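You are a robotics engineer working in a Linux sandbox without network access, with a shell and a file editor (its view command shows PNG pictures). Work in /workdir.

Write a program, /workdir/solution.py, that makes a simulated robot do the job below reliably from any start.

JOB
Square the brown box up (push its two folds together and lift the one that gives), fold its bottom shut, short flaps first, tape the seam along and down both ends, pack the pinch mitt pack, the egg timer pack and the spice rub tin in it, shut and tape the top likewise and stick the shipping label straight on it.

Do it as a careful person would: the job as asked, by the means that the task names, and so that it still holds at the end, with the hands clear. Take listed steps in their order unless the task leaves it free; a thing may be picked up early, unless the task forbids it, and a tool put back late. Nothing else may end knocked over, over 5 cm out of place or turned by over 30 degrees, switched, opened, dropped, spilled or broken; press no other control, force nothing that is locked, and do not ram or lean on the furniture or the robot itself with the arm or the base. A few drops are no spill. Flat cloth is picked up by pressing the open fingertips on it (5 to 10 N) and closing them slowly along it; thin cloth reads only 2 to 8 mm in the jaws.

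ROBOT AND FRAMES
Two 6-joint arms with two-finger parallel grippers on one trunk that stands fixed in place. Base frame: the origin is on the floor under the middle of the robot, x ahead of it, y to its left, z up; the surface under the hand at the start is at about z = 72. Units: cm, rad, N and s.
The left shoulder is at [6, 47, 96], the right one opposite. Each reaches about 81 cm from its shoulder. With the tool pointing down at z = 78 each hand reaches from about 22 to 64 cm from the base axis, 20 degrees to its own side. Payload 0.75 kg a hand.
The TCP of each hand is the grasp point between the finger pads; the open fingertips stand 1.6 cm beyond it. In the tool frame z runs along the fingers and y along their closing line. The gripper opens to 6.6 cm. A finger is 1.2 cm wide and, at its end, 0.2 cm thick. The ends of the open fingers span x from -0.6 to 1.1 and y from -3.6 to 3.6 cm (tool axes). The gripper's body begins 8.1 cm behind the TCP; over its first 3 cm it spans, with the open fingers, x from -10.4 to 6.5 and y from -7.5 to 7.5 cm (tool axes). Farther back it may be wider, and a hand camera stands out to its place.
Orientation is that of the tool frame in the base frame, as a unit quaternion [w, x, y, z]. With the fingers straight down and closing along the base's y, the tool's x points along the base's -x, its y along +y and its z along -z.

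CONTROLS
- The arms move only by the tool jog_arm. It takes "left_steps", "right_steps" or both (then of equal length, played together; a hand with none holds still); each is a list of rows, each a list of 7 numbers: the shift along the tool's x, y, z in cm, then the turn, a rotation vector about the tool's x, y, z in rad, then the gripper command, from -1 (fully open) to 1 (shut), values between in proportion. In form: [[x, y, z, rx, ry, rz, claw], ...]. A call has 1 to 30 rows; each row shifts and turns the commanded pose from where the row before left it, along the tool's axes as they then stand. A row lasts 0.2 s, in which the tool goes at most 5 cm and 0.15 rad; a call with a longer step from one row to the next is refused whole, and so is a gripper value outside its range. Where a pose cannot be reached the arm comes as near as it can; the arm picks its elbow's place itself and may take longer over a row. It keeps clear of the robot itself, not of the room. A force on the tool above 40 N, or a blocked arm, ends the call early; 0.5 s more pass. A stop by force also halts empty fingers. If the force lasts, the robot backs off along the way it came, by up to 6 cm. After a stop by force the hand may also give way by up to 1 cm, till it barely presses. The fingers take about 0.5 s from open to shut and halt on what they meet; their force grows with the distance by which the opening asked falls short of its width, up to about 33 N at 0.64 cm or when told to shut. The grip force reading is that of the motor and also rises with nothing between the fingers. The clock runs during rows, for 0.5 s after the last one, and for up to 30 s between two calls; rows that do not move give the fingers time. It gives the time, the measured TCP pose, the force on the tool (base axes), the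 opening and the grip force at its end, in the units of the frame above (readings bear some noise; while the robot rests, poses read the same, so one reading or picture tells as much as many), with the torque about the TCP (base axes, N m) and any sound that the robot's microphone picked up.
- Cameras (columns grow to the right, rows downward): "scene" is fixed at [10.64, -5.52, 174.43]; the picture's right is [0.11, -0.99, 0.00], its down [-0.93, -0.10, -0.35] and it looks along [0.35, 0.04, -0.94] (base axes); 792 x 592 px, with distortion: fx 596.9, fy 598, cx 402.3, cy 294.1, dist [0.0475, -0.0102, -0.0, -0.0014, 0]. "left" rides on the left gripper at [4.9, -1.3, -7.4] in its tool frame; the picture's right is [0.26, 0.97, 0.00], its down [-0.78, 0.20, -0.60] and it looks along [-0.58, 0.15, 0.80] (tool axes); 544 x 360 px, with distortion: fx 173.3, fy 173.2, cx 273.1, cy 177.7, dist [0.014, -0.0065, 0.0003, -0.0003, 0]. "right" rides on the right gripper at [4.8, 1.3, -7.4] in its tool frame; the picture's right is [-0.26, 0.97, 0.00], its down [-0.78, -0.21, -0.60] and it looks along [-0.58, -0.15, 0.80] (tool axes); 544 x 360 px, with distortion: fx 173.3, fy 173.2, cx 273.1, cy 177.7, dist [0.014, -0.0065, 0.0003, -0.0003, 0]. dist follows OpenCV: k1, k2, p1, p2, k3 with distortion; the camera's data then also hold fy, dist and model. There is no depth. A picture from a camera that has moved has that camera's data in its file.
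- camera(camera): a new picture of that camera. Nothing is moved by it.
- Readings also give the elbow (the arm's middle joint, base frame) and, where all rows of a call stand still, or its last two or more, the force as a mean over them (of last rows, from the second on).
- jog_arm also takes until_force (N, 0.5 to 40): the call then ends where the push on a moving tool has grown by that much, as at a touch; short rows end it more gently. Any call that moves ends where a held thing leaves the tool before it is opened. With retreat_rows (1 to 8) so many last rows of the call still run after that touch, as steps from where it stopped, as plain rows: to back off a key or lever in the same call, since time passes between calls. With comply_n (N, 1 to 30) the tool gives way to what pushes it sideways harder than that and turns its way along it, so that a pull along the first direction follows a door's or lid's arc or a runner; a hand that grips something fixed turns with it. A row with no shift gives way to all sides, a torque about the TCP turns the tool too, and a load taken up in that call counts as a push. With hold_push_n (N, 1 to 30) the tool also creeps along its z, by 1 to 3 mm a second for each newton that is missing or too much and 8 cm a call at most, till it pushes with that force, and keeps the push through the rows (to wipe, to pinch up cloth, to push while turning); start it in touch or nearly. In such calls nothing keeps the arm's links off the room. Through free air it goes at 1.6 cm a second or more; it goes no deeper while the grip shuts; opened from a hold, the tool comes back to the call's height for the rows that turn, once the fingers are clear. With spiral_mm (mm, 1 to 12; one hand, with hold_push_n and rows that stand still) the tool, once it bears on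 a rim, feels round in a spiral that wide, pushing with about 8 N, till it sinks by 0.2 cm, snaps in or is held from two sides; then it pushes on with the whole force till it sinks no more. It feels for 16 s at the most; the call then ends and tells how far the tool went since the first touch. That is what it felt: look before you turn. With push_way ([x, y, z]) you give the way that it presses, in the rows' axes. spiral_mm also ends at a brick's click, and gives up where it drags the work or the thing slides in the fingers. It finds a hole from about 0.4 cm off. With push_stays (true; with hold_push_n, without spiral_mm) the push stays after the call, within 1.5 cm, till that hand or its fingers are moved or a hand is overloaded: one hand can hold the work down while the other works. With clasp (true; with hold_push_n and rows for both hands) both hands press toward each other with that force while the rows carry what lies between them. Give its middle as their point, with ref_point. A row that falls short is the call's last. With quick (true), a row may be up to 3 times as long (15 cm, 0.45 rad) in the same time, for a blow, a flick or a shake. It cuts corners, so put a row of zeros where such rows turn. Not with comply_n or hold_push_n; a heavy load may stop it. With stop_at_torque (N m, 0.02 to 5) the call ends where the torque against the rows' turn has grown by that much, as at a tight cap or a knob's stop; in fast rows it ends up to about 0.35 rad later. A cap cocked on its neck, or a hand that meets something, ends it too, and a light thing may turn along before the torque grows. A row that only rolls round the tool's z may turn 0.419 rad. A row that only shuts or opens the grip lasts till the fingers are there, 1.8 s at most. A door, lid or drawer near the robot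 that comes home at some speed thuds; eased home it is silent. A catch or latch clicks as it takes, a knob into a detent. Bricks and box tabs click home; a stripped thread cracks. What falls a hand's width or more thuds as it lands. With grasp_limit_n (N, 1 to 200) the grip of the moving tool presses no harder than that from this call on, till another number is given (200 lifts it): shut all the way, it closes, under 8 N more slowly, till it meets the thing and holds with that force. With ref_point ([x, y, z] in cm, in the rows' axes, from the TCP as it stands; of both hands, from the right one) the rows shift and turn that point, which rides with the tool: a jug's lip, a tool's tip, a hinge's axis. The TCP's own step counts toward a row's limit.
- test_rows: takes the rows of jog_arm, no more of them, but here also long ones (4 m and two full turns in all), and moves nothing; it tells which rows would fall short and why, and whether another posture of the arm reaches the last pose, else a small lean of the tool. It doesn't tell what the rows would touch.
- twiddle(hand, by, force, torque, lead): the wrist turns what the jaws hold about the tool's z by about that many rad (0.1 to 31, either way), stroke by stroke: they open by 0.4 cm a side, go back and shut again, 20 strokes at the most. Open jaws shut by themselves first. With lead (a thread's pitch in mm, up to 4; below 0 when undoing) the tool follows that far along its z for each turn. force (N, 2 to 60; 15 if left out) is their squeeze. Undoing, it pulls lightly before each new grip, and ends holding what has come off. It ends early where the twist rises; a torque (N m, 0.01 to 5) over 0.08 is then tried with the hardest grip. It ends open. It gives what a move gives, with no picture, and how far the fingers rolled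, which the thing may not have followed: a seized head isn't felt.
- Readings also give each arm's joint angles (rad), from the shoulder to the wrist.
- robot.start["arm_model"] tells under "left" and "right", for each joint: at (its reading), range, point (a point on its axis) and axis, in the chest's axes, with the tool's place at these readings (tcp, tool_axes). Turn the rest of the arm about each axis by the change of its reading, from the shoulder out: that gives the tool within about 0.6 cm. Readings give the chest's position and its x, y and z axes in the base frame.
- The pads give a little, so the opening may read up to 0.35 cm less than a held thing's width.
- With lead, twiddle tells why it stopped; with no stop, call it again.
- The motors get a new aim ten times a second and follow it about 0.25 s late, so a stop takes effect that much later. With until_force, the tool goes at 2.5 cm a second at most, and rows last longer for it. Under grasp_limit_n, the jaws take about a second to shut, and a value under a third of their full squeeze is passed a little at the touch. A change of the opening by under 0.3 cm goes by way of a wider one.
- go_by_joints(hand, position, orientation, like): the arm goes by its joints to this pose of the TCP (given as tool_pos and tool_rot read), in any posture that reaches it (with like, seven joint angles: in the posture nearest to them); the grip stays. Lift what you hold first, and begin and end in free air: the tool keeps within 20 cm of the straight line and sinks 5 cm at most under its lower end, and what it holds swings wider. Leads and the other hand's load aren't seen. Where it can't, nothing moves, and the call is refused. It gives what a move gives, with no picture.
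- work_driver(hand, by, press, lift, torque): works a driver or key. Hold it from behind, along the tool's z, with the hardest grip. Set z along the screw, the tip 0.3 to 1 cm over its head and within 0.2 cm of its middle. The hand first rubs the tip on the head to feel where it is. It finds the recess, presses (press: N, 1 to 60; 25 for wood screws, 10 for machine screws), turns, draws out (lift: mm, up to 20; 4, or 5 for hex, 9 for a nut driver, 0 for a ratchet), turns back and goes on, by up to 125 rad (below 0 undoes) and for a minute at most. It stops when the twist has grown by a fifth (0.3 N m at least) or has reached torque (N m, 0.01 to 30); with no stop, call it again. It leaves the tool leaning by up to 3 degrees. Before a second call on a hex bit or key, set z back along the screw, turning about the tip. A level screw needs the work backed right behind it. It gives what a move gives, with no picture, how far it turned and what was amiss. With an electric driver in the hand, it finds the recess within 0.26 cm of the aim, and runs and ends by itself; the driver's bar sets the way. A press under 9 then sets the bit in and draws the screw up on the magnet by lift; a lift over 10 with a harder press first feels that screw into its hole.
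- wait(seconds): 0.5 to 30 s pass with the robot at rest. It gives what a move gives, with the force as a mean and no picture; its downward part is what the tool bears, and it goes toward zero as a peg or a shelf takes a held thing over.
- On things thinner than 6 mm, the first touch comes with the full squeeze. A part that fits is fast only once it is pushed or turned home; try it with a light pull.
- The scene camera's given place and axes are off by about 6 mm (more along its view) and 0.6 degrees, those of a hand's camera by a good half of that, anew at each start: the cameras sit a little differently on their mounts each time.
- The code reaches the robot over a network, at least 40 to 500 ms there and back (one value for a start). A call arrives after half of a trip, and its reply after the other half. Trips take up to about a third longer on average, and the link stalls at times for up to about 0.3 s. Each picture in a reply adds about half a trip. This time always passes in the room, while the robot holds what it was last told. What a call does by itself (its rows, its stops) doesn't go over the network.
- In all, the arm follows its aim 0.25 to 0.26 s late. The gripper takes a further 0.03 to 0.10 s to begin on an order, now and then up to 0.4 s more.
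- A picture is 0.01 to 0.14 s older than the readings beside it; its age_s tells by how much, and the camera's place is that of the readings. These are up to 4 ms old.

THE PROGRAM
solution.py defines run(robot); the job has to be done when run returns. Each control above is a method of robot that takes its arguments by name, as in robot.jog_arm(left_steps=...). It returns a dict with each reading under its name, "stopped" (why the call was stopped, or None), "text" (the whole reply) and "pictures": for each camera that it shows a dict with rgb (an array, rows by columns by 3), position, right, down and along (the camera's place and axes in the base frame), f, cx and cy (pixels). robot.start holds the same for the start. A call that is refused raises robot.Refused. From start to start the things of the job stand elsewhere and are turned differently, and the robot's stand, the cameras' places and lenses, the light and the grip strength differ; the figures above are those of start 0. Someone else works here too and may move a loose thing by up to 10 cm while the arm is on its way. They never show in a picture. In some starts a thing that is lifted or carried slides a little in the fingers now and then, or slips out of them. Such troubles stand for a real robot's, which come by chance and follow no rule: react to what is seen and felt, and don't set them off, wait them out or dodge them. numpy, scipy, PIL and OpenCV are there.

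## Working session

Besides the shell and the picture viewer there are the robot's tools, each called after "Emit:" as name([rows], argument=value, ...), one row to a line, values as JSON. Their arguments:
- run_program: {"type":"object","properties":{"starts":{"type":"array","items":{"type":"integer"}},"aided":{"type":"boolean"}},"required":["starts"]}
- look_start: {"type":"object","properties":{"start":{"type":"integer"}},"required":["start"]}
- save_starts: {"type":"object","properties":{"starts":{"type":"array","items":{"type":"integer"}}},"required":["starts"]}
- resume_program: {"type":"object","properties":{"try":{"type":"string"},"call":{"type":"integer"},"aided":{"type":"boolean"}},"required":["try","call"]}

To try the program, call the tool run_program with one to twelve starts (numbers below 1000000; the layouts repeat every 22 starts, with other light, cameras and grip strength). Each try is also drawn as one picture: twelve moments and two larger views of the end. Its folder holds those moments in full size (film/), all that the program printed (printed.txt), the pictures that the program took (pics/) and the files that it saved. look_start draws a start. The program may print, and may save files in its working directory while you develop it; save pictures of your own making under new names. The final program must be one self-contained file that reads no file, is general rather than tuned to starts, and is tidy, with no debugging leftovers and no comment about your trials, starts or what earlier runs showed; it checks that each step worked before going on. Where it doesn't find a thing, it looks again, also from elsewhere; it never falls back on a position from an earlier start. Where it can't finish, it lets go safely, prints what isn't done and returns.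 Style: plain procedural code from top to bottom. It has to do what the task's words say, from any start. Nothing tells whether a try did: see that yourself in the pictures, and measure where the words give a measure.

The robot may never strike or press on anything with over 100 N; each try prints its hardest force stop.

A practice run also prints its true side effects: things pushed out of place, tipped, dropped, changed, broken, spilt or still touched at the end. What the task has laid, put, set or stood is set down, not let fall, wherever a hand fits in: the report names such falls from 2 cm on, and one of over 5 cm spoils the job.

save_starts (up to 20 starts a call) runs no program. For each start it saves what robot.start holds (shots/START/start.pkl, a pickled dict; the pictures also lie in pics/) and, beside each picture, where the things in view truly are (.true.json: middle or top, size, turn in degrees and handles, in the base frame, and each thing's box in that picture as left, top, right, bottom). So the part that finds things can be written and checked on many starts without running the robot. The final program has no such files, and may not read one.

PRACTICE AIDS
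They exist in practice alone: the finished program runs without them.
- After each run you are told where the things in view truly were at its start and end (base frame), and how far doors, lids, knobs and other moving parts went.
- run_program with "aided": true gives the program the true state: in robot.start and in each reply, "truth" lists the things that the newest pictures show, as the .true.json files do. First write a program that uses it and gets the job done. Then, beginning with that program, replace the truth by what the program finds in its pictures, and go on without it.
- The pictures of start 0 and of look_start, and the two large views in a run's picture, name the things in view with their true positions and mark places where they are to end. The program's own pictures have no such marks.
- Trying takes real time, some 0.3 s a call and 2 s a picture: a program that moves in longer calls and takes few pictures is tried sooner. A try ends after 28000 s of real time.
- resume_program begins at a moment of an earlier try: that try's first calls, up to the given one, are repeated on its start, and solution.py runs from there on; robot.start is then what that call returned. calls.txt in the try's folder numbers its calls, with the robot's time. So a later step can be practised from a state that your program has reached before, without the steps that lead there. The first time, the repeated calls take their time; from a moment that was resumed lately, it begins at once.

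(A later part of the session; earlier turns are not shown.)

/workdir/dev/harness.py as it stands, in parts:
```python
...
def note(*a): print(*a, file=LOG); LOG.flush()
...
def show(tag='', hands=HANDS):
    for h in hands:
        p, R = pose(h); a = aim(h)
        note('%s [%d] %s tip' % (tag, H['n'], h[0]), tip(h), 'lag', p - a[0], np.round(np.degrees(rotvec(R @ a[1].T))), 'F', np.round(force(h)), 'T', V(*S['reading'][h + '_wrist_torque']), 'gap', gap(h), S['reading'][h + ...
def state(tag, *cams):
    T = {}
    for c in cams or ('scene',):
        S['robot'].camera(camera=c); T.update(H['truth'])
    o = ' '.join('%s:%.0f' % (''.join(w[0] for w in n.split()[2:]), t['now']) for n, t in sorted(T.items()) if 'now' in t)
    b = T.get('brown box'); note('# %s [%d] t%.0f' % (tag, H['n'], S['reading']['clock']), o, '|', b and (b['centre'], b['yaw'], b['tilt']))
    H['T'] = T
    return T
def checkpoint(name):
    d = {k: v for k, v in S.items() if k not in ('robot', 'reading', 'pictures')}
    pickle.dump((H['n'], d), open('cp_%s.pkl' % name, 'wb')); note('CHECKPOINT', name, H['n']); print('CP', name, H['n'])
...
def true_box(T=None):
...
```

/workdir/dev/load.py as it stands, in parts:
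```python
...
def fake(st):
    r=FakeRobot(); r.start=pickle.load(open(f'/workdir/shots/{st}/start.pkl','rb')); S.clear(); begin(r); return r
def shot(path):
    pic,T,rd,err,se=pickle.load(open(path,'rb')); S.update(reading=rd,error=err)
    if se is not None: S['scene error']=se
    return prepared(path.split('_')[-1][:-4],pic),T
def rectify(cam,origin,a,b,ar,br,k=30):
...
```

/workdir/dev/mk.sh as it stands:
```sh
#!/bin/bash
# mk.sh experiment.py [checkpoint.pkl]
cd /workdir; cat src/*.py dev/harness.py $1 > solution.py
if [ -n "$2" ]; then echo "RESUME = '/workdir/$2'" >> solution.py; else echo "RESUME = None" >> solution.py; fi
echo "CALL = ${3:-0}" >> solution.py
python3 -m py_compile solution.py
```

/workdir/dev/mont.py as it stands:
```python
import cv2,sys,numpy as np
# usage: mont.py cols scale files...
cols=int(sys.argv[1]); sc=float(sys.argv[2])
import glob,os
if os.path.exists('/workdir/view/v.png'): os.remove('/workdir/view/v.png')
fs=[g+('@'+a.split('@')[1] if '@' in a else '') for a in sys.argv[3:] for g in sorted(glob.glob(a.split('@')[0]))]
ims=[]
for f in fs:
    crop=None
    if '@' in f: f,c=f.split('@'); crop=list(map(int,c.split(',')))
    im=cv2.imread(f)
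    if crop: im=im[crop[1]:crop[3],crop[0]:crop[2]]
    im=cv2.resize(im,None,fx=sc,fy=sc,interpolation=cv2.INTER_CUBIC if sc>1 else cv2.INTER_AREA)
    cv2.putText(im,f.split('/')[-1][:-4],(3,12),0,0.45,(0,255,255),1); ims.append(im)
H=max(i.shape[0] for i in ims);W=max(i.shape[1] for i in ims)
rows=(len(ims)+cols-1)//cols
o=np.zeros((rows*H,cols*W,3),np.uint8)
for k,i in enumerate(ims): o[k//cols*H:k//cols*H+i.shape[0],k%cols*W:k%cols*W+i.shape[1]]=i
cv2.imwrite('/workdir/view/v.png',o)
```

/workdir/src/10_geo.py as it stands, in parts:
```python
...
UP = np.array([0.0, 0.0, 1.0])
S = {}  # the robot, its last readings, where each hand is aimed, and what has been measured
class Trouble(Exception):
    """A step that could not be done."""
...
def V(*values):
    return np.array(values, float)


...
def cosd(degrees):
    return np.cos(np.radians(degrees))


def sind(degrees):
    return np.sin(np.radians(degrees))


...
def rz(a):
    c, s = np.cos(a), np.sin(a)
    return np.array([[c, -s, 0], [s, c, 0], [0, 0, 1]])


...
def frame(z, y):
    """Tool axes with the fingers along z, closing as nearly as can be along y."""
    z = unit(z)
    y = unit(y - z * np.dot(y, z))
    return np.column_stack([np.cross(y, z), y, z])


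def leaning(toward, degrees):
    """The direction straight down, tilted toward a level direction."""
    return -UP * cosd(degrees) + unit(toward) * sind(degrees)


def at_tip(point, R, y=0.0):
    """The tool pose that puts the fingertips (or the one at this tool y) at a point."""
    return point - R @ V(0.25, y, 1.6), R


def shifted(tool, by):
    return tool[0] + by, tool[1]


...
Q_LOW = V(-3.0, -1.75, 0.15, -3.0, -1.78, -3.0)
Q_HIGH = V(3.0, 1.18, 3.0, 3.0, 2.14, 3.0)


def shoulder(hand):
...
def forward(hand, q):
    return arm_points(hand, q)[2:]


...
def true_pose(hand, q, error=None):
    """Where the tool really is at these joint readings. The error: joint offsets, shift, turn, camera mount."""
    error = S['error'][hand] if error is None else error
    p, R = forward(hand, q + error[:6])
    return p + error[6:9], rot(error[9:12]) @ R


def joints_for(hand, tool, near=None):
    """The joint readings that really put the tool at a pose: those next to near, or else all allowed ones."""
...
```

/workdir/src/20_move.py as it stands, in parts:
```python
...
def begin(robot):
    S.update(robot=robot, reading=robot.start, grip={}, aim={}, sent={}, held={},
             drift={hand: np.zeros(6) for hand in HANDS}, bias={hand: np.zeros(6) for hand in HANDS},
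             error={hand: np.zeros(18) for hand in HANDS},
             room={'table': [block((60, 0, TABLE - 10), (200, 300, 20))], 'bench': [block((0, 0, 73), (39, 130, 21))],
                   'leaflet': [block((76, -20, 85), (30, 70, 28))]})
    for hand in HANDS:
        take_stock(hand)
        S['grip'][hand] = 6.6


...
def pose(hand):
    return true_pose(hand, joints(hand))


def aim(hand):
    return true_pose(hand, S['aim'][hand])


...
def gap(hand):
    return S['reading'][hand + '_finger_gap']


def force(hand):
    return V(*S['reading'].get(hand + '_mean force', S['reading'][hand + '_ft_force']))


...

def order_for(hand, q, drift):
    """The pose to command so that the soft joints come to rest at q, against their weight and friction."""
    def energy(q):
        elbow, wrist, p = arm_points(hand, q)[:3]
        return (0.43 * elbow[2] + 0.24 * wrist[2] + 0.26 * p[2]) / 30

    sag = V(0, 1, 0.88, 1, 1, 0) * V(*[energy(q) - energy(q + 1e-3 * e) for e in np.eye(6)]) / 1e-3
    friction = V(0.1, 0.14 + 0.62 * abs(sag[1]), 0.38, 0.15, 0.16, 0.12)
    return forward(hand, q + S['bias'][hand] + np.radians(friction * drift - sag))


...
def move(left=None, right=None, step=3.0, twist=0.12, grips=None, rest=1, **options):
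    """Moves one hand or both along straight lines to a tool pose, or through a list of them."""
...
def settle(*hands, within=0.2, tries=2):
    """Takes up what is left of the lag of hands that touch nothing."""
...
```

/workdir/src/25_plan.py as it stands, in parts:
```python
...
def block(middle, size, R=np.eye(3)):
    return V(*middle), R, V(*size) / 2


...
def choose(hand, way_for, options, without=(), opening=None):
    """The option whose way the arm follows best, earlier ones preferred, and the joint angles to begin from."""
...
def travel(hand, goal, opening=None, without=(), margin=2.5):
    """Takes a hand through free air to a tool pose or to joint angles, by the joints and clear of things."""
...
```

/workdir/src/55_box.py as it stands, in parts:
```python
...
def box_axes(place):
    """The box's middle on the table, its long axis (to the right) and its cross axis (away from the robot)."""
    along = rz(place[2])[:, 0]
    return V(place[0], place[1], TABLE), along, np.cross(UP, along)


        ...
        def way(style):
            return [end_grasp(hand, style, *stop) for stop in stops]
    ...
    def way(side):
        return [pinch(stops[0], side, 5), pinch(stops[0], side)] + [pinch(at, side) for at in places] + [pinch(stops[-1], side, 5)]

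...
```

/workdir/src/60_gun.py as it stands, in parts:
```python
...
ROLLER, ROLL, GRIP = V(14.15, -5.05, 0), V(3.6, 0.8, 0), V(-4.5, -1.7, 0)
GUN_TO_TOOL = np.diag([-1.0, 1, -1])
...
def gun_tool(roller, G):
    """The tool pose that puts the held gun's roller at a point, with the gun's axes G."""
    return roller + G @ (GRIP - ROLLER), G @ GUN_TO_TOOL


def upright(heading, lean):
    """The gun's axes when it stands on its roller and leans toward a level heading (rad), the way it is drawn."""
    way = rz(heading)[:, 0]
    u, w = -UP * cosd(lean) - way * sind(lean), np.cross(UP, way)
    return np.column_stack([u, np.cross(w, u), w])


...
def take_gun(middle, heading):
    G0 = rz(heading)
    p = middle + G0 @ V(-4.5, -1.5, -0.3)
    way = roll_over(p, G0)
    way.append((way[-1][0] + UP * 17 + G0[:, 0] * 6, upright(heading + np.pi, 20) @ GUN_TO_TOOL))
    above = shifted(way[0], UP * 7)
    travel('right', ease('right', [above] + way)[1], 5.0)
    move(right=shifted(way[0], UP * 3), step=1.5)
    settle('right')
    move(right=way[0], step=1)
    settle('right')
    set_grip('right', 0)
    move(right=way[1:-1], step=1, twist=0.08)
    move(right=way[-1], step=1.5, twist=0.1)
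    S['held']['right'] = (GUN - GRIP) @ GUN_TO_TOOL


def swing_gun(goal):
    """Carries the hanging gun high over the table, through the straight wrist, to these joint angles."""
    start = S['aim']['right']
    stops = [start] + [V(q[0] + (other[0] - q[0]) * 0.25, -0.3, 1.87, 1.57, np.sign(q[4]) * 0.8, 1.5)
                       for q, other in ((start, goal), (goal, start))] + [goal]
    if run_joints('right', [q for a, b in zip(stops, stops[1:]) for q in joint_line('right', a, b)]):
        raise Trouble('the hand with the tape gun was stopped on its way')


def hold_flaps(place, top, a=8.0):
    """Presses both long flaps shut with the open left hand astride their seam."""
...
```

```bash
cd /workdir; dev/L 150
```

```text
runs/043_start3
# 0 [97] t174 bbf:0 btf:1 bw:94 fbf:1 ftf:0 lbf:0 ltf:1 lw:86 rbf:-0 rtf:-0 rw:86 | ([29.2, -12.6, 85.1], -90.0, 90)
   true box [ 37.4  -13.15  85.1 ] -90.5
   choose left (np.float64(0.9865912517570017), 1)
   choose right (np.float64(0.98589667871885), 1)
fold45 [108] l tip [38.16 -2.81 93.34] lag [0.65 0.77 0.14] [ 0. -0.  1.] F [-11.  16.   2.] T [-0.18 -0.06  0.12] gap 2.0 0.1
fold45 [108] r tip [ 37.9  -23.64  93.27] lag [ 0.55 -0.94  0.06] [ 0. -0. -2.] F [-8. -9.  3.] T [0.12 0.29 0.11] gap 2.03 0.1
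#  [109] t204 bbf:0 btf:2 bw:91 fbf:1 ftf:0 lbf:30 ltf:1 lw:89 rbf:32 rtf:-0 rw:89 | ([29.9, -13.3, 85.1], -91.0, 90)
fold90 [111] l tip [38.13 -4.88 91.14] lag [0.64 0.49 0.68] [-1. -0.  1.] F [-9. 15.  3.] T [-0.2  -0.05  0.09] gap 1.97 0.0
fold90 [111] r tip [ 38.   -21.66  90.71] lag [ 0.65 -0.71  0.26] [ 0. -0. -1.] F [-8. -9.  5.] T [-0.06  0.31  0.08] gap 2.03 0.1
#  [112] t209 bbf:0 btf:2 bw:91 fbf:1 ftf:0 lbf:72 ltf:1 lw:89 rbf:82 rtf:-0 rw:89 | ([29.9, -13.3, 85.1], -91.0, 90)
fold155 [114] l tip [36.84 -4.2  86.49] lag [-0.64 -0.57  0.28] [-1. -0. -0.] F [ 1. -3.  4.] T [-0.13  0.12 -0.02] gap 1.98 0.0
fold155 [114] r tip [ 37.2  -22.02  86.44] lag [-0.14  0.66  0.23] [ 0. -0.  0.] F [2. 4. 7.] T [ 0.    0.41 -0.03] gap 2.02 0.1
#  [115] t214 bbf:0 btf:-0 bw:91 fbf:-2 ftf:4 lbf:146 ltf:1 lw:89 rbf:146 rtf:-0 rw:89 | ([29.2, -13.3, 85.1], -90.0, 90)
# short [118] t248 bbf:0 btf:-0 bw:91 fbf:-2 ftf:2 lbf:92 ltf:1 lw:89 rbf:92 rtf:-0 rw:89 | ([29.2, -13.3, 85.1], -90.0, 90)
   true box [ 37.35 -13.4   85.1 ] -89.8
CHECKPOINT short 118
   choose right (np.float64(0.9991897378148821), 1)
# slid [127] t275 bbf:0 btf:0 bw:92 fbf:0 ftf:1 lbf:92 ltf:1 lw:88 rbf:92 rtf:-0 rw:88 | ([37.0, -19.7, 85.1], -4.0, 90)
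   true box [ 37.85 -11.6   85.1 ] -3.8
CHECKPOINT slid 127
   choose left (np.float64(0.9845553843498718), 1)
   choose right (np.float64(0.9822981339108735), 1)
fold24 [136] l tip [38.67 -5.39 96.72] lag [0.4  0.04 0.7 ] [-0. -0.  0.] F [-7. 14.  5.] T [ 0.08  0.24 -0.29] gap 3.01 1.0
fold24 [136] r tip [ 37.55 -17.91  96.31] lag [ 0.09 -0.14  0.3 ] [ 0. -0. -1.] F [ -6. -10.   5.] T [-0.04  0.27  0.32] gap 3.02 0.9
#  [137] t294 bbf:18 btf:1 bw:92 fbf:21 ftf:1 lbf:92 ltf:1 lw:88 rbf:92 rtf:-0 rw:88 | ([37.1, -20.2, 85.1], -4.0, 90)
fold45 [140] l tip [38.5  -7.35 95.59] lag [ 0.32 -0.35  1.05] [-1. -1.  0.] F [-7. 13.  6.] T [ 0.01 -0.01  0.05] gap 2.96 0.1
fold45 [140] r tip [ 37.68 -15.87  95.14] lag [0.12 0.35 0.61] [ 1. -1.  0.] F [-3. -6.  6.] T [-0.01  0.18  0.25] gap 3.06 0.0
#  [141] t300 bbf:36 btf:1 bw:92 fbf:40 ftf:1 lbf:92 ltf:1 lw:88 rbf:92 rtf:-0 rw:88 | ([37.1, -20.2, 85.1], -4.0, 90)
fold65 [143] l tip [38.42 -8.72 94.08] lag [ 0.34 -0.31  0.91] [-1. -1.  0.] F [-6. 12.  7.] T [ 0.09  0.26 -0.2 ] gap 2.99 0.0
fold65 [143] r tip [ 37.76 -14.6   93.86] lag [0.1  0.19 0.68] [ 1. -1.  0.] F [-1. -4.  9.] T [-0.11  0.22  0.33] gap 3.04 0.0
#  [144] t304 bbf:54 btf:1 bw:92 fbf:57 ftf:0 lbf:92 ltf:1 lw:88 rbf:92 rtf:-0 rw:88 | ([37.1, -20.1, 85.1], -4.0, 90)
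fold91 [146] l tip [38.34 -9.93 91.72] lag [ 0.33 -0.48  0.95] [-1. -1. -0.] F [2. 0. 8.] T [ 0.18  0.17 -0.19] gap 2.99 0.1
fold91 [146] r tip [ 37.78 -13.72  91.12] lag [0.06 0.06 0.37] [ 0. -0.  0.] F [-0.  0.  8.] T [0.02 0.19 0.29] gap 3.04 0.0
#  [147] t307 bbf:80 btf:0 bw:92 fbf:86 ftf:1 lbf:92 ltf:1 lw:88 rbf:92 rtf:-0 rw:88 | ([37.1, -20.2, 85.1], -4.0, 90)
# long [150] t341 bbf:49 btf:0 bw:92 fbf:52 ftf:1 lbf:92 ltf:1 lw:88 rbf:92 rtf:-0 rw:88 | ([37.0, -20.2, 85.1], -4.0, 90)
   true box [ 37.95 -12.05  85.1 ] -4.0
CHECKPOINT long 150
```

```bash
cd /workdir
ls runs/019_start3 runs/018_start3 runs/020_start3 runs/039_start3| head -80; cat dev/e19.py
```

```text
runs/018_start3:
058_right.pkl
058_right.png
060_right.pkl
060_right.png
062_right.pkl
062_right.png
calls.txt
film
film.png
log.txt
pics
printed.txt
solution.py

runs/019_start3:
058_right.pkl
058_right.png
060_right.pkl
060_right.png
062_right.pkl
062_right.png
064_right.pkl
064_right.png
066_right.pkl
066_right.png
068_right.pkl
068_right.png
073_right.pkl
073_right.png
075_right.pkl
075_right.png
077_right.pkl
077_right.png
078_scene.pkl
078_scene.png
calls.txt
cp_atgun.pkl
cp_gun.pkl
film
film.png
log.txt
pics
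printed.txt
solution.py

runs/020_start3:
096_right.pkl
096_right.png
101_right.pkl
101_right.png
103_right.pkl
103_right.png
106_right.pkl
106_right.png
113_right.pkl
113_right.png
115_right.pkl
115_right.png
118_right.pkl
118_right.png
123_right.pkl
123_right.png
125_right.pkl
125_right.png
128_right.pkl
128_right.png
133_right.pkl
133_right.png
135_right.pkl
135_right.png
138_right.pkl
138_right.png
143_right.pkl
143_right.png
145_right.pkl
145_right.png
calls.txt
film
film.png
def experiment():
    place = V(37.05, -12.7, np.radians(-89.5)); middle, along, across = box_axes(place)
    def gun(a, z, lean): return gun_tool(middle - along * a + UP * (18.5 + z), upright(place[2] + np.pi, lean))
    def go(*ways, cams=('left',), **k):
        r = move(right=[gun(*w) for w in ways], step=0.5, twist=0.06, **k); p, R = pose('right')
        roller = p + R @ GUN_TO_TOOL @ (ROLLER - GRIP) - middle
        show(str(ways[-1]), ['right']); note('    roller a %.2f z %.2f x %.2f' % (-roller @ along, roller[2] - 18.5, roller @ across)); state('', *cams)
    move(left=(V(49, 12, 90), frame(V(-0.25, -0.9, -0.4), V(1, 0, 0))), step=2, grips={'left': 6.6})
    go((13, 0.5, 33), (14.5, 0.5, 33)); go((15.5, 0.3, 33)); go((15.5, -2, 33)); go((14, -2.5, 36)); go((13, -4, 38)); go((13, -6, 38), cams=('scene', 'left')); checkpoint('down')
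    go((14.5, -5, 20)); go((16, -4, 5)); go((18, -4, 0)); go((20, 3, 0), cams=('scene', 'left'))
```

```bash
cd /workdir; cat > dev/t19.py <<'E'
exec(open('/workdir/dev/load.py').read())
fake(3); ims=[]
for n in ('064','073'):
    cam,T=shot('/workdir/runs/019_start3/%s_right.pkl'%n)
    G=rz(np.radians(-7))
    ims.append(rectify(cam,V(42.2,-50.3,77.4),G[:,0],G[:,1],(-2,19),(-9,9),30))
cv2.imwrite('/workdir/view/v.png',np.hstack(ims))
E
python3 dev/t19.py
```

```text
(no output)
```

View /workdir/view/v.png

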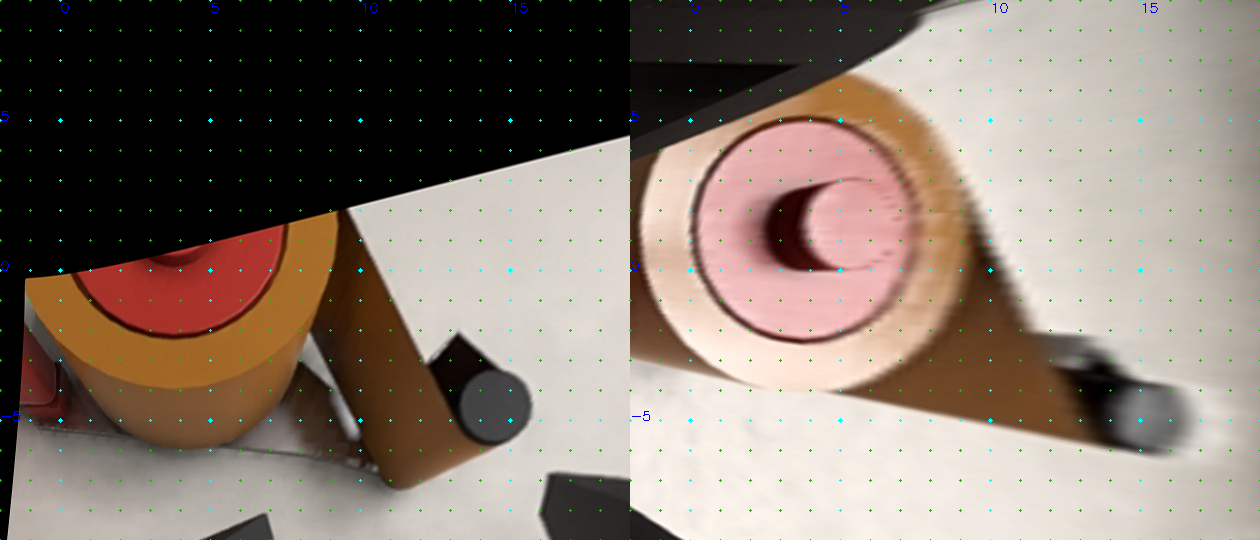

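```bash
cd /workdir; ls runs/041_start3/*.png runs/040_start3/*.png runs/039_start3/*.png | tr '\n' ' '; cut -c1-170 runs/041_start3/log.txt | grep -v '^#' | head -40
```

```text
runs/039_start3/182_scene.png runs/039_start3/184_scene.png runs/039_start3/186_scene.png runs/039_start3/188_scene.png runs/039_start3/190_scene.png runs/039_start3/192_scene.png runs/039_start3/194_scene.png runs/039_start3/199_scene.png runs/039_start3/201_scene.png runs/039_start3/203_scene.png runs/039_start3/film.png runs/040_start3/200_scene.png runs/040_start3/201_left.png runs/040_start3/202_right.png runs/040_start3/film.png runs/041_start3/202_left.png runs/041_start3/204_left.png runs/041_start3/206_left.png runs/041_start3/208_left.png runs/041_start3/210_left.png runs/041_start3/212_scene.png runs/041_start3/213_left.png runs/041_start3/215_left.png runs/041_start3/217_left.png runs/041_start3/219_left.png runs/041_start3/221_scene.png runs/041_start3/222_left.png runs/041_start3/film.png    call 201 ['heard: rip']
(14.5, 0.5, 33) [201] r tip [ 38.42   9.52 107.63] lag [-0.04  0.22 -1.03] [0. 0. 0.] F [ -4. -27.  -5.] T [ 0.22 -0.17  0.31] gap 2.18 23.8
    roller a 14.77 z -0.55 x -0.19
(15.5, 0.3, 33) [203] r tip [ 38.4   10.52 107.48] lag [-0.05  0.22 -0.99] [0. 0. 0.] F [ -5. -29.  -5.] T [ 0.21 -0.16  0.33] gap 2.18 23.6
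    roller a 15.82 z -0.73 x -0.18
(15.5, -2, 33) [205] r tip [ 38.37  10.45 105.03] lag [-0.08  0.15 -1.12] [-0.  1.  0.] F [ 0. -6. -1.] T [0.25 0.22 0.23] gap 2.18 23.9
    roller a 15.65 z -3.12 x -0.27
(14, -2.5, 36) [207] r tip [ 38.25   9.88 104.02] lag [-0.21  0.17 -1.22] [0. 1. 0.] F [ 7. 33. -7.] T [0.31 0.25 0.05] gap 2.17 24.1
    roller a 14.27 z -3.77 x -0.42
(13, -4, 38) [209] r tip [ 38.17   9.5  102.61] lag [-0.29  0.19 -0.82] [ 1.  1. -0.] F [ 5. 27. -7.] T [ 0.29  0.21 -0.2 ] gap 2.18 24.0
    roller a 13.37 z -4.91 x -0.51
(13, -6, 38) [211] r tip [ 38.15   9.48 100.68] lag [-0.31  0.17 -0.76] [1. 1. 0.] F [-1.  2.  0.] T [ 0.27  0.23 -0.13] gap 2.18 24.2
    roller a 13.34 z -6.84 x -0.51
CHECKPOINT down 213
(14.5, -5, 20) [214] r tip [ 38.29   5.39 103.32] lag [-0.21  0.26 -1.07] [-0.  1.  0.] F [ 4. 24. -9.] T [ 0.25  0.07 -0.37] gap 2.18 23.8
    roller a 14.64 z -6.05 x -0.37
(16, -4, 5) [216] r tip [ 38.23   2.02 104.65] lag [-0.29  0.39 -0.96] [-1.  0. -0.] F [ 3. 21. -8.] T [ 0.14  0.02 -0.39] gap 2.18 23.9
    roller a 16.16 z -4.98 x -0.38
(18, -4, 0) [218] r tip [ 38.31   2.2  104.46] lag [-0.21  0.22 -0.92] [-1.  0.  0.] F [ -4. -17.  -3.] T [ 0.08 -0.01  0.02] gap 2.18 24.4
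    roller a 17.93 z -4.97 x -0.39
(20, 3, 0) [220] r tip [ 38.36   4.37 111.47] lag [-0.15  0.4  -0.91] [-1.  1.  0.] F [ -4. -20.  -6.] T [ 0.05 -0.13  0.21] gap 2.18 24.2
    roller a 20.21 z 2.06 x -0.42
```

```bash
cd /workdir; R=runs/041_start3; python3 dev/mont.py 3 1.6 $R/208_left.png@150,20,420,260 $R/210_left.png@150,20,420,260 $R/213_left.png@150,20,420,260 $R/215_left.png@150,20,420,260 $R/217_left.png@150,20,420,260 $R/219_left.png@150,20,420,260
```

```text
(no output)
```

View /workdir/view/v.png

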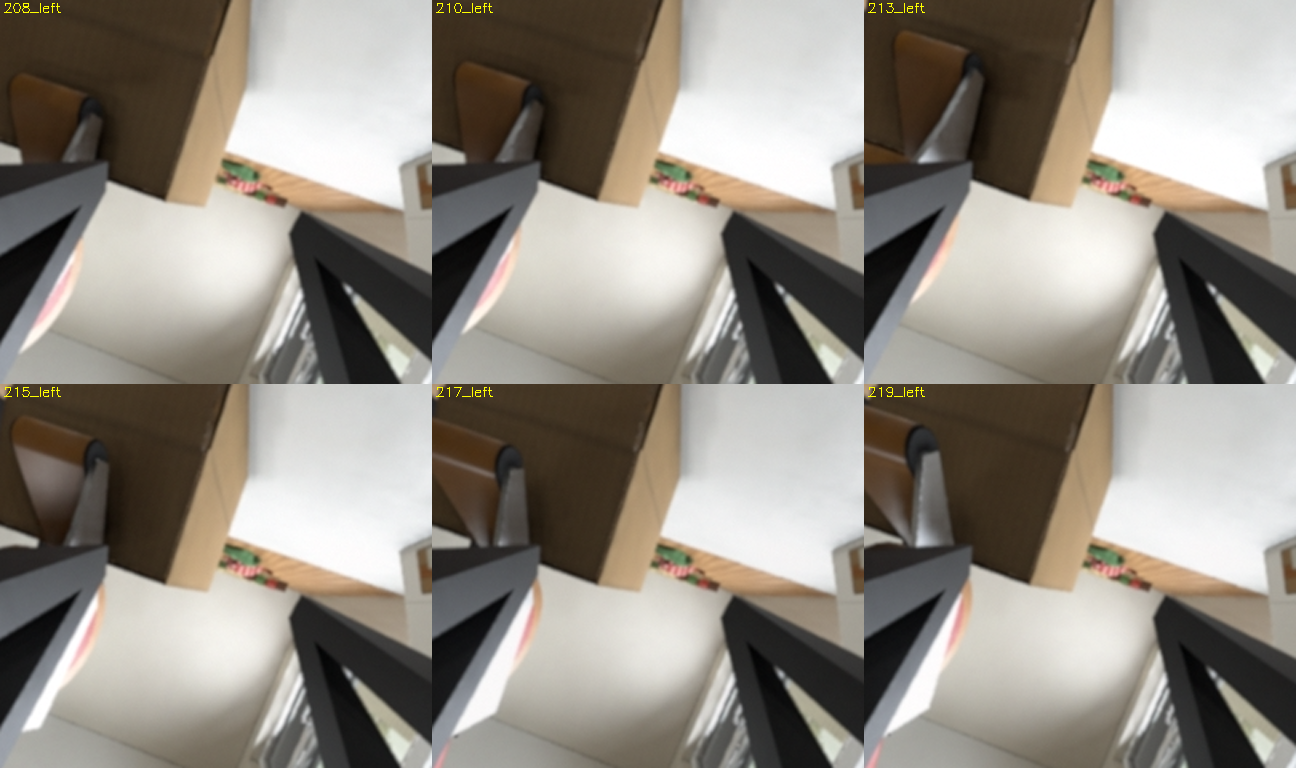

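```bash
cd /workdir; python3 - <<'E'
s=open('src/20_move.py').read()
s=s.replace("S.update(robot=robot, reading=robot.start, grip={}, aim={}, sent={}, held={},","S.update(robot=robot, reading=robot.start, grip={}, aim={}, sent={}, held={}, weight={},")
s=s.replace('''def order_for(hand, q, drift):''','''def give(hand, q, point, push):
    """How far the joints give way when a point (in tool axes) pushes with this force."""
    def place(q):
        p, R = forward(hand, q)
        return p + R @ point

    return V(*[(place(q + 1e-3 * e) - place(q)) @ push for e in np.eye(6)]) * 10 / STIFFNESS


def pressing(hand, tool, point, push):
    """The pose to aim at so that the tool rests at a pose while a point of it pushes with this force."""
    q = joints_for(hand, tool, S['aim'][hand])
    if q is None:
        raise Trouble('a place is out of the %s hand\\'s reach' % hand)
    return true_pose(hand, q + give(hand, q, tool[1].T @ (point - tool[0]), push))


def order_for(hand, q, drift):''')
s=s.replace('''    return forward(hand, q + S['bias'][hand] + np.radians(friction * drift - sag))''','''    load = give(hand, q, *S['weight'][hand]) if hand in S['weight'] else 0
    return forward(hand, q + S['bias'][hand] + load + np.radians(friction * drift - sag))''')
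open('src/20_move.py','w').write(s)
s=open('src/10_geo.py').read()
s=s.replace("Q_HIGH = V(3.0, 1.18, 3.0, 3.0, 2.14, 3.0)\n","Q_HIGH = V(3.0, 1.18, 3.0, 3.0, 2.14, 3.0)\nSTIFFNESS = V(60, 280, 320, 80, 300, 9)  # N m per rad\n")
open('src/10_geo.py','w').write(s)
s=open('src/60_gun.py').read()
i=s.index('def swing_gun')
s=s[:i]+'''def hold_flaps(place, top):
    """Presses both long flaps shut with the open left hand astride the near part of their seam."""
    middle, along, across = box_axes(place)

    def astride(style, height):
        back = -along * cosd(style[0]) + across * sind(style[0])
        return at_tip(middle - along * 6 + UP * (top + height), frame(leaning(-back, 50), np.cross(UP, back) * style[1]))

    style, q = choose('left', lambda style: [astride(style, 8), astride(style, 0)],
                      [(angle, side) for angle in (25, 35, 45) for side in (-1, 1)], ['box'], 6.6)
    travel('left', q, 6.6)
    settle('left')
    move(left=astride(style, 2.5), step=0.7)
    move(left=pressing('left', astride(style, 0), middle - along * 6 + UP * top, -UP * 14), step=0.5)


def pin_box(place, top):
    """Moves the left hand from the seam to the left flap, where it presses the box on the table."""
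    middle, along, across = box_axes(place)
    point, start = middle + across * 5.8 + UP * top, aim('left')
    R = frame(leaning(-across, 50), along * np.sign(start[1][:, 1] @ np.cross(UP, start[1][:, 2])) * np.sign(along @ np.cross(UP, -across)))
    up = shifted(start, UP * 4)
    move(left=[up, shifted(up, across * 7), at_tip(point + UP * 3, R)], grips={'left': 3.0}, step=2)
    settle('left')
    move(left=pressing('left', at_tip(point, R), point, -UP * 15), step=0.6)
'''
s=s.replace("""    move(right=way[-1], step=1.5, twist=0.1)
""","""    S['weight']['right'] = (V(3, -0.5, 0) - GRIP) @ GUN_TO_TOOL, UP * 4.0
    move(right=way[-1], step=1.5, twist=0.1)
""")
open('src/60_gun.py','w').write(s)
E
cat > dev/e22.py <<'E'
def boxblock(place, h=26.4): S['room']['box'] = [block((*place[:2], 72 + h / 2), (24.8, 16.8, h), rz(place[2]))]
def experiment():
    S['weight'] = {}
    state('0'); place = true_box(); boxblock(place, 24); top = 18.5
    middle, along, across = box_axes(place)
    hold_flaps(place, top); show('held'); state('held'); true_box(); boxblock(place, 19)
    take_gun(V(42.2, -50.3, 74.9), np.radians(-7)); show('gun', ['right'])
    def gun(a, z, lean): return gun_tool(middle - along * a + UP * (top + z), upright(place[2] + np.pi, lean))
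    move(right=shifted(aim('right'), UP * 8), step=2); show('up', ['right'])
    move(right=gun(-17, 6, 10), step=2); show('over', ['right'])
    move(right=gun(-16, -4.5, 10), step=1); show('low', ['right']); state('ready', 'scene', 'left'); true_box(); checkpoint('ready')
E
dev/mk.sh dev/e22.py runs/043_start3/cp_long.pkl 150
```

```text
(no output)
```

Emit:
resume_program(try="043_start3", call=150, aided=true)

```text
start 3: the program ran to its end; ended at 386 s after 19 calls; force stops 0; side effects: parcel back bottom is still touched; parcel front bottom is still touched; parcel gun is still touched; parcel gun does not stay where it was left; picture: runs/044_start3/film.png
truly, at the start (base frame, cm): brown box middle [39.9, -10.8, 72.2], turned -73.0 degrees; pinch mitt pack middle [47.4, 15.0, 74.4], turned 37.0 degrees; brown box inside top [35.6, -12.2, 80.3], turned -73.0 degrees; egg timer pack middle [41.5, 21.8, 74.2], turned 41.0 degrees; spice rub tin middle [35.5, 28.8, 74.4], turned 41.0 degrees; shipping label middle [66.6, 18.4, 79.5], turned -83.0 degrees; brown box left bottom flap middle [30.3, -9.6, 72.8], turned to 0.0 degrees (shut 90.0, open 0.0); prize tray middle [41.5, 21.8, 72.4], turned 41.0 degrees; brown box left wall middle [38.7, -7.0, 72.8], turned to 2.0 degrees (shut 90.0, open 0.0); brown box front bottom flap middle [31.2, -13.6, 72.2], turned to 0.0 degrees (shut 90.0, open 0.0); brown box left top flap middle [47.0, -4.4, 72.8], turned to 0.0 degrees (shut 90.0, open 0.0); brown box front top flap middle [48.6, -8.1, 72.2], turned to 0.0 degrees (shut 90.0, open 0.0); brown box back bottom flap middle [35.9, -28.8, 73.1], turned to 0.0 degrees (shut 90.0, open 0.0); brown box back wall middle [44.7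, -26.1, 73.1], turned to 178.0 degrees (shut 90.0, open 0.0); brown box back top flap middle [53.4, -23.4, 73.1], turned to 0.0 degrees (shut 90.0, open 0.0); brown box right bottom flap middle [37.5, -32.5, 72.5], turned to -0.0 degrees (shut 90.0, open 0.0)
truly, at the end (base frame, cm): brown box middle [37.0, -20.0, 85.1], turned -4.0 degrees; brown box inside top [37.6, -11.8, 89.6], turned -4.0 degrees; spice rub tin middle [35.2, 30.6, 74.4], turned 42.0 degrees; shipping label middle [66.6, 18.4, 79.5], turned -83.0 degrees; brown box left bottom flap middle [29.8, -11.4, 89.7], turned to 91.8 degrees (shut 90.0, open 0.0); red tape gun middle [56.4, -14.2, 100.7], turned 4.0 degrees; brown box front bottom flap middle [37.3, -15.9, 90.2], turned to 90.3 degrees (shut 90.0, open 0.0); brown box left wall middle [25.8, -11.0, 85.1], turned to 87.6 degrees (shut 90.0, open 0.0); brown box back bottom flap middle [38.5, -7.8, 90.2], turned to 90.3 degrees (shut 90.0, open 0.0); brown box right bottom flap middle [46.0, -12.3, 89.7], turned to 92.0 degrees (shut 90.0, open 0.0); brown box left top flap middle [25.8, -11.0, 76.4], turned to 1.1 degrees (shut 90.0, open 0.0); brown box front top flap middle [37.0, -20.0, 76.0], turned to 0.3 degrees (shut 90.0, open 0.0); brown box right wall middle [50.1, -12.7, 85.1], turned to 87.6 degrees (shut 90.0, open 0.0); brown box right top flap middle [50.1, -12.7, 76.4], turned to -0.0 degrees (shut 90.0, open 0.0); box leaflet middle [81.6, -13.6, 85.3], turned -82.0 degrees; prize tray middle [41.4, 23.9, 72.4], turned 43.0 degrees
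truly, parts that move: brown box left bottom flap turns from 90 (shut) to 0 (open) degrees: 0 at the start, 0 to 151.2 on the way, 91.8 at the end; brown box left wall turns from 90 (shut) to 0 (open) degrees: 2 at the start, 2 to 89 on the way, 87.6 at the end; brown box front bottom flap turns from 90 (shut) to 0 (open) degrees: 0 at the start, -2.4 to 90.3 on the way, 90.3 at the end; brown box left top flap turns from 90 (shut) to 0 (open) degrees: 0 at the start, 0 to 1.2 on the way, 1.1 at the end; brown box front top flap turns from 90 (shut) to 0 (open) degrees: 0 at the start, -0.5 to 3.3 on the way, 0.3 at the end; brown box back bottom flap turns from 90 (shut) to 0 (open) degrees: 0 at the start, 0 to 90.3 on the way, 90.3 at the end; brown box back wall turns from 90 (shut) to 0 (open) degrees: 178 at the start, 91 to 178 on the way, 92.4 at the end; brown box back top flap turns from 90 (shut) to 0 (open) degrees: 0 at the start, -0.2 to 2.8 on the way, 2.3 at the end
CP ready 169
```

```bash
cd /workdir; dev/L 150; R=$(ls -d runs/* | tail -1); python3 dev/mont.py 2 0.8 $(ls $R/*_scene.png | tail -2)
```

```text
runs/044_start3
# 0 [151] t341 bbf:49 btf:1 bw:92 fbf:52 ftf:1 lbf:92 ltf:1 lw:88 rbf:92 rtf:-0 rw:88 | ([37.0, -20.2, 85.1], -4.0, 90)
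   true box [ 37.85 -12.05  85.1 ] -4.0
   choose left (np.float64(0.9840218259503964), (25, -1))
held [156] l tip [ 31.91 -11.78  90.6 ] lag [ 0.34 -0.8   2.85] [-2. -2. -1.] F [ 0.  0. 19.] T [ 0.15 -0.05  0.18] gap 6.6 0.1
held [156] r tip [ 37.16 -20.44  97.95] lag [-0.1  -0.09 -0.18] [-0.  0.  0.] F [ 5.  3. -3.] T [ 0.04 -0.11 -0.12] gap 3.05 0.0
# held [157] t354 bbf:90 btf:3 bw:92 fbf:90 ftf:-0 lbf:92 ltf:1 lw:88 rbf:92 rtf:-0 rw:88 | ([37.0, -19.9, 85.1], -4.0, 90)
   true box [ 37.95 -11.75  85.1 ] -4.0
gun [164] r tip [ 43.18 -53.3   99.73] lag [-0.08  0.05 -0.23] [-0. -0. -0.] F [  1.  -2. -13.] T [-0.27  0.25 -0.07] gap 2.2 24.5
up [165] r tip [ 43.2  -53.27 107.64] lag [-0.06  0.08 -0.32] [-0.  0. -0.] F [  1.  -0. -12.] T [-0.32  0.27 -0.21] gap 2.2 24.0
over [166] r tip [ 54.66 -11.25 115.58] lag [-0.28  0.39 -0.1 ] [-0. -0.  0.] F [-19.  -6.  -8.] T [0.25 0.18 0.31] gap 2.2 23.8
low [167] r tip [ 54.05 -11.51 105.21] lag [0.11 0.06 0.03] [-0. -0. -0.] F [3. 1. 1.] T [-0.16  0.11 -0.14] gap 2.2 23.8
# ready [169] t385 bbf:90 btf:2 bw:92 fbf:90 ftf:0 lbf:92 ltf:1 lw:88 rbf:92 rtf:-0 rw:88 | ([37.0, -20.0, 85.1], -4.0, 90)
   true box [ 37.95 -11.85  85.1 ] -4.0
CHECKPOINT ready 169
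```

View /workdir/view/v.png

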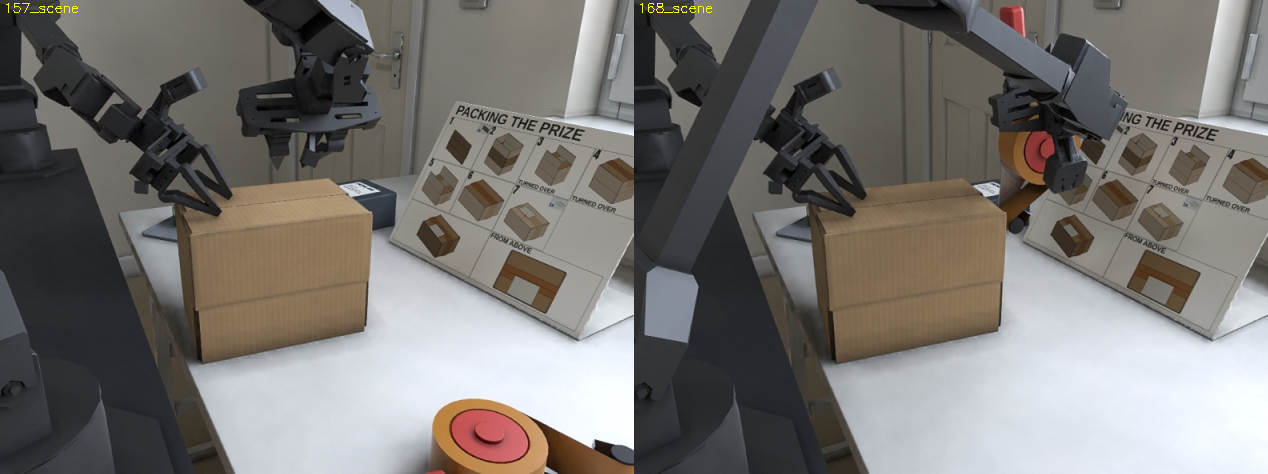

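```bash
cd /workdir; cat > dev/e23.py <<'E'
def boxblock(place, h=26.4): S['room']['box'] = [block((*place[:2], 72 + h / 2), (24.8, 16.8, h), rz(place[2]))]
def experiment():
    place = V(37.95, -11.85, np.radians(-4)); top = 18.5
    middle, along, across = box_axes(place)
    def gun(a, z, lean, fa=0, fz=0):
        p = middle - along * a + UP * (top + z)
        return pressing('right', gun_tool(p, upright(place[2] + np.pi, lean)), p, -along * fa + UP * fz)
    def go(*ways, cams=(), step=0.5, **k):
        r = move(right=[gun(*w) for w in ways], step=step, twist=0.06, **k); p, R = pose('right')
        roller = p + R @ GUN_TO_TOOL @ (ROLLER - GRIP) - middle
        note(str(ways[-1]), r or '', '[%d] roller a %.2f z %.2f y %.2f' % (H['n'], -roller @ along, roller[2] - top, roller @ across), 'F', force('right').round(), 'T', V(*S['reading']['right_wrist_torque']), gap('right'))
        if cams: state('', *cams)
    go((-13.6, -4.5, 10)); go((-13.6, -4.5, 10, 5), rest=3, cams=['scene'])
    go((-13.6, -2.5, 10, 5, 2)); go((-13.6, -0.5, 10, 5, 2), cams=['scene']); go((-13.6, 0.3, 10, 4, 1)); go((-13.3, 0.9, 12, 3, 0), cams=['scene'])
    go((-12.4, 1.2, 15, 2, -6), cams=['scene']); go((-9, 1.2, 15, 2, -9)); go((-3, 1.2, 15, 2, -9), cams=['scene', 'left']); true_box(); checkpoint('half')
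    pin_box(place, top); show('pin', ['left']); state('pin'); true_box(); checkpoint('pinned')
    go((4, 1.2, 25, 2, -9)); go((11, 1.2, 35, 2, -9), cams=['scene', 'left']); checkpoint('edge')
E
dev/mk.sh dev/e23.py runs/044_start3/cp_ready.pkl 169
```

```text
(no output)
```

Emit:
resume_program(try="044_start3", call=169, aided=true)

```text
start 3: the program ran to its end; ended at 429 s after 23 calls; force stops 0; side effects: parcel back bottom is still touched; parcel gun is still touched; picture: runs/045_start3/film.png
truly, at the start (base frame, cm): brown box middle [39.9, -10.8, 72.2], turned -73.0 degrees; pinch mitt pack middle [47.4, 15.0, 74.4], turned 37.0 degrees; brown box inside top [35.6, -12.2, 80.3], turned -73.0 degrees; egg timer pack middle [41.5, 21.8, 74.2], turned 41.0 degrees; spice rub tin middle [35.5, 28.8, 74.4], turned 41.0 degrees; shipping label middle [66.6, 18.4, 79.5], turned -83.0 degrees; brown box left bottom flap middle [30.3, -9.6, 72.8], turned to 0.0 degrees (shut 90.0, open 0.0); prize tray middle [41.5, 21.8, 72.4], turned 41.0 degrees; brown box left wall middle [38.7, -7.0, 72.8], turned to 2.0 degrees (shut 90.0, open 0.0); brown box front bottom flap middle [31.2, -13.6, 72.2], turned to 0.0 degrees (shut 90.0, open 0.0); brown box left top flap middle [47.0, -4.4, 72.8], turned to 0.0 degrees (shut 90.0, open 0.0); brown box front top flap middle [48.6, -8.1, 72.2], turned to 0.0 degrees (shut 90.0, open 0.0); brown box back bottom flap middle [35.9, -28.8, 73.1], turned to 0.0 degrees (shut 90.0, open 0.0); brown box back wall middle [44.7, -26.1, 73.1], turned to 178.0 degrees (shut 90.0, open 0.0); brown box back top flap middle [53.4, -23.4, 73.1], turned to 0.0 degrees (shut 90.0, open 0.0); brown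 box right bottom flap middle [37.5, -32.5, 72.5], turned to -0.0 degrees (shut 90.0, open 0.0)
truly, at the end (base frame, cm): brown box middle [37.0, -20.0, 85.1], turned -4.0 degrees; brown box inside top [37.6, -11.8, 89.6], turned -4.0 degrees; spice rub tin middle [35.2, 30.6, 74.4], turned 42.0 degrees; shipping label middle [66.6, 18.4, 79.5], turned -83.0 degrees; brown box back bottom flap middle [38.5, -7.8, 90.2], turned to 90.3 degrees (shut 90.0, open 0.0); brown box back wall middle [38.8, -3.7, 85.1], turned to 92.4 degrees (shut 90.0, open 0.0); red tape gun middle [22.7, -11.4, 106.1], turned -4.0 degrees; brown box right bottom flap middle [46.0, -12.3, 89.7], turned to 91.9 degrees (shut 90.0, open 0.0); brown box left bottom flap middle [29.8, -11.4, 89.7], turned to 91.8 degrees (shut 90.0, open 0.0); brown box front bottom flap middle [37.3, -15.9, 90.2], turned to 90.3 degrees (shut 90.0, open 0.0); brown box left wall middle [25.7, -11.0, 85.1], turned to 87.6 degrees (shut 90.0, open 0.0); brown box right wall middle [50.0, -12.7, 85.1], turned to 87.6 degrees (shut 90.0, open 0.0); brown box back top flap middle [38.8, -3.9, 76.0], turned to 2.1 degrees (shut 90.0, open 0.0); brown box left top flap middle [25.8, -11.0, 76.4], turned to 1.0 degrees (shut 90.0, open 0.0); brown box right top flap middle [50.0, -12.7, 76.4], turned to -0.0 degrees (shut 90.0, open 0.0); brown box front top flap middle [37.0, -20.0, 76.0], turned to 0.3 degrees (shut 90.0, open 0.0)
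truly, parts that move: brown box left bottom flap turns from 90 (shut) to 0 (open) degrees: 0 at the start, 0 to 91.9 on the way, 91.8 at the end; brown box left wall turns from 90 (shut) to 0 (open) degrees: 2 at the start, 2 to 87.6 on the way, 87.6 at the end; brown box front bottom flap turns from 90 (shut) to 0 (open) degrees: 0 at the start, 0 to 90.3 on the way, 90.3 at the end; brown box left top flap turns from 90 (shut) to 0 (open) degrees: 0 at the start, 0 to 1.1 on the way, 1 at the end; brown box front top flap turns from 90 (shut) to 0 (open) degrees: 0 at the start, -0.1 to 0.8 on the way, 0.3 at the end; brown box back bottom flap turns from 90 (shut) to 0 (open) degrees: 0 at the start, 0 to 90.3 on the way, 90.3 at the end; brown box back wall turns from 90 (shut) to 0 (open) degrees: 178 at the start, 92.4 to 178 on the way, 92.4 at the end; brown box back top flap turns from 90 (shut) to 0 (open) degrees: 0 at the start, 0 to 2.1 on the way, 2.1 at the end
CP half 184
CP pinned 188
CP edge 192
```

```bash
cd /workdir; dev/L 150; R=$(ls -d runs/* | tail -1); python3 dev/mont.py 3 1.0 $(ls $R/*_scene.png | tail -6 | sed 's/$/@100,60,560,460/')
```

```text
runs/045_start3
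(-13.6, -4.5, 10)  [170] roller a -13.76 z -4.77 y -0.13 F [ 19.   5. -10.] T [0.01 0.14 0.36] 2.17
(-13.6, -4.5, 10, 5)  [171] roller a -13.05 z -4.81 y -0.03 F [ 8.  0. -7.] T [-0.07 -0.62 -0.06] 2.17
#  [172] t390 bbf:90 fbf:90 ftf:0 lbf:92 ltf:1 lw:88 rbf:92 rtf:-0 rw:88 | ([37.0, -20.0, 85.1], -4.0, 90)
(-13.6, -2.5, 10, 5, 2)  [173] roller a -12.94 z -2.77 y 0.17 F [  6.   0. -13.] T [-0.16 -0.71  0.1 ] 2.19
(-13.6, -0.5, 10, 5, 2)  [174] roller a -12.96 z -0.61 y 0.37 F [  8.   0. -14.] T [ 0.23 -0.6   0.24] 2.19
#  [175] t395 bbf:90 fbf:90 ftf:0 lbf:92 ltf:1 lw:88 rbf:92 rtf:-0 rw:88 | ([37.0, -20.0, 85.1], -4.0, 90)
(-13.6, 0.3, 10, 4, 1)  [176] roller a -12.48 z 0.29 y 0.41 F [  5.   1. -10.] T [ 0.17 -0.19 -0.12] 2.19
(-13.3, 0.9, 12, 3, 0)  [177] roller a -12.16 z 0.90 y 0.39 F [19.  6. -5.] T [0.23 0.11 0.24] 2.2
#  [178] t398 bbf:90 fbf:90 ftf:0 lbf:92 ltf:1 lw:88 rbf:92 rtf:-0 rw:88 | ([37.0, -20.0, 85.1], -4.0, 90)
   call 179 ['heard: rip']
(-12.4, 1.2, 15, 2, -6)  [179] roller a -11.80 z 1.00 y -0.02 F [17.  4. -3.] T [ 0.06 -0.26  0.31] 2.19
#  [180] t400 bbf:90 fbf:90 ftf:0 lbf:92 ltf:1 lw:88 rbf:92 rtf:-0 rw:88 | ([37.0, -20.0, 85.1], -4.0, 90)
   call 181 ['heard: rip']
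(-9, 1.2, 15, 2, -9)  [181] roller a -7.92 z 1.05 y 0.16 F [14.  4.  3.] T [ 0.09 -0.13  0.3 ] 2.19
   call 182 ['heard: rip, rip']
(-3, 1.2, 15, 2, -9)  [182] roller a -1.86 z 1.05 y 0.23 F [12.  3.  3.] T [ 0.06 -0.13  0.36] 2.19
#  [184] t407 bbf:90 fbf:90 ftf:0 lbf:92 ltf:1 lw:88 rbf:92 rtf:-0 rw:88 | ([37.0, -20.0, 85.1], -4.0, 90)
   true box [ 37.9  -11.85  85.1 ] -4.0
CHECKPOINT half 184
pin [187] l tip [38.41 -6.17 90.64] lag [ 0.47 -0.77  2.96] [-3. -1.  1.] F [ 2. -1. 18.] T [-0.1   0.08 -0.16] gap 2.97 0.0
# pin [188] t416 bbf:90 bw:92 fbf:90 ftf:0 lbf:92 ltf:1 lw:88 rbf:92 rtf:-0 rw:88 | ([37.0, -20.0, 85.1], -4.0, 90)
   true box [ 37.9  -11.85  85.1 ] -4.0
CHECKPOINT pinned 188
   call 189 ['heard: rip, rip, rip, rip']
(4, 1.2, 25, 2, -9)  [189] roller a 5.04 z 1.06 y 0.31 F [10.  4.  3.] T [ 0.11 -0.33  0.25] 2.19
   call 190 ['heard: rip, rip, rip']
(11, 1.2, 35, 2, -9)  [190] roller a 12.26 z 0.91 y 0.32 F [8. 6. 4.] T [ 0.27 -0.61  0.37] 2.22
#  [192] t427 bbf:90 btf:2 bw:92 fbf:90 ftf:0 lbf:92 ltf:1 lw:88 rbf:92 rtf:-0 rw:88 | ([37.0, -20.0, 85.1], -4.0, 90)
CHECKPOINT edge 192
```

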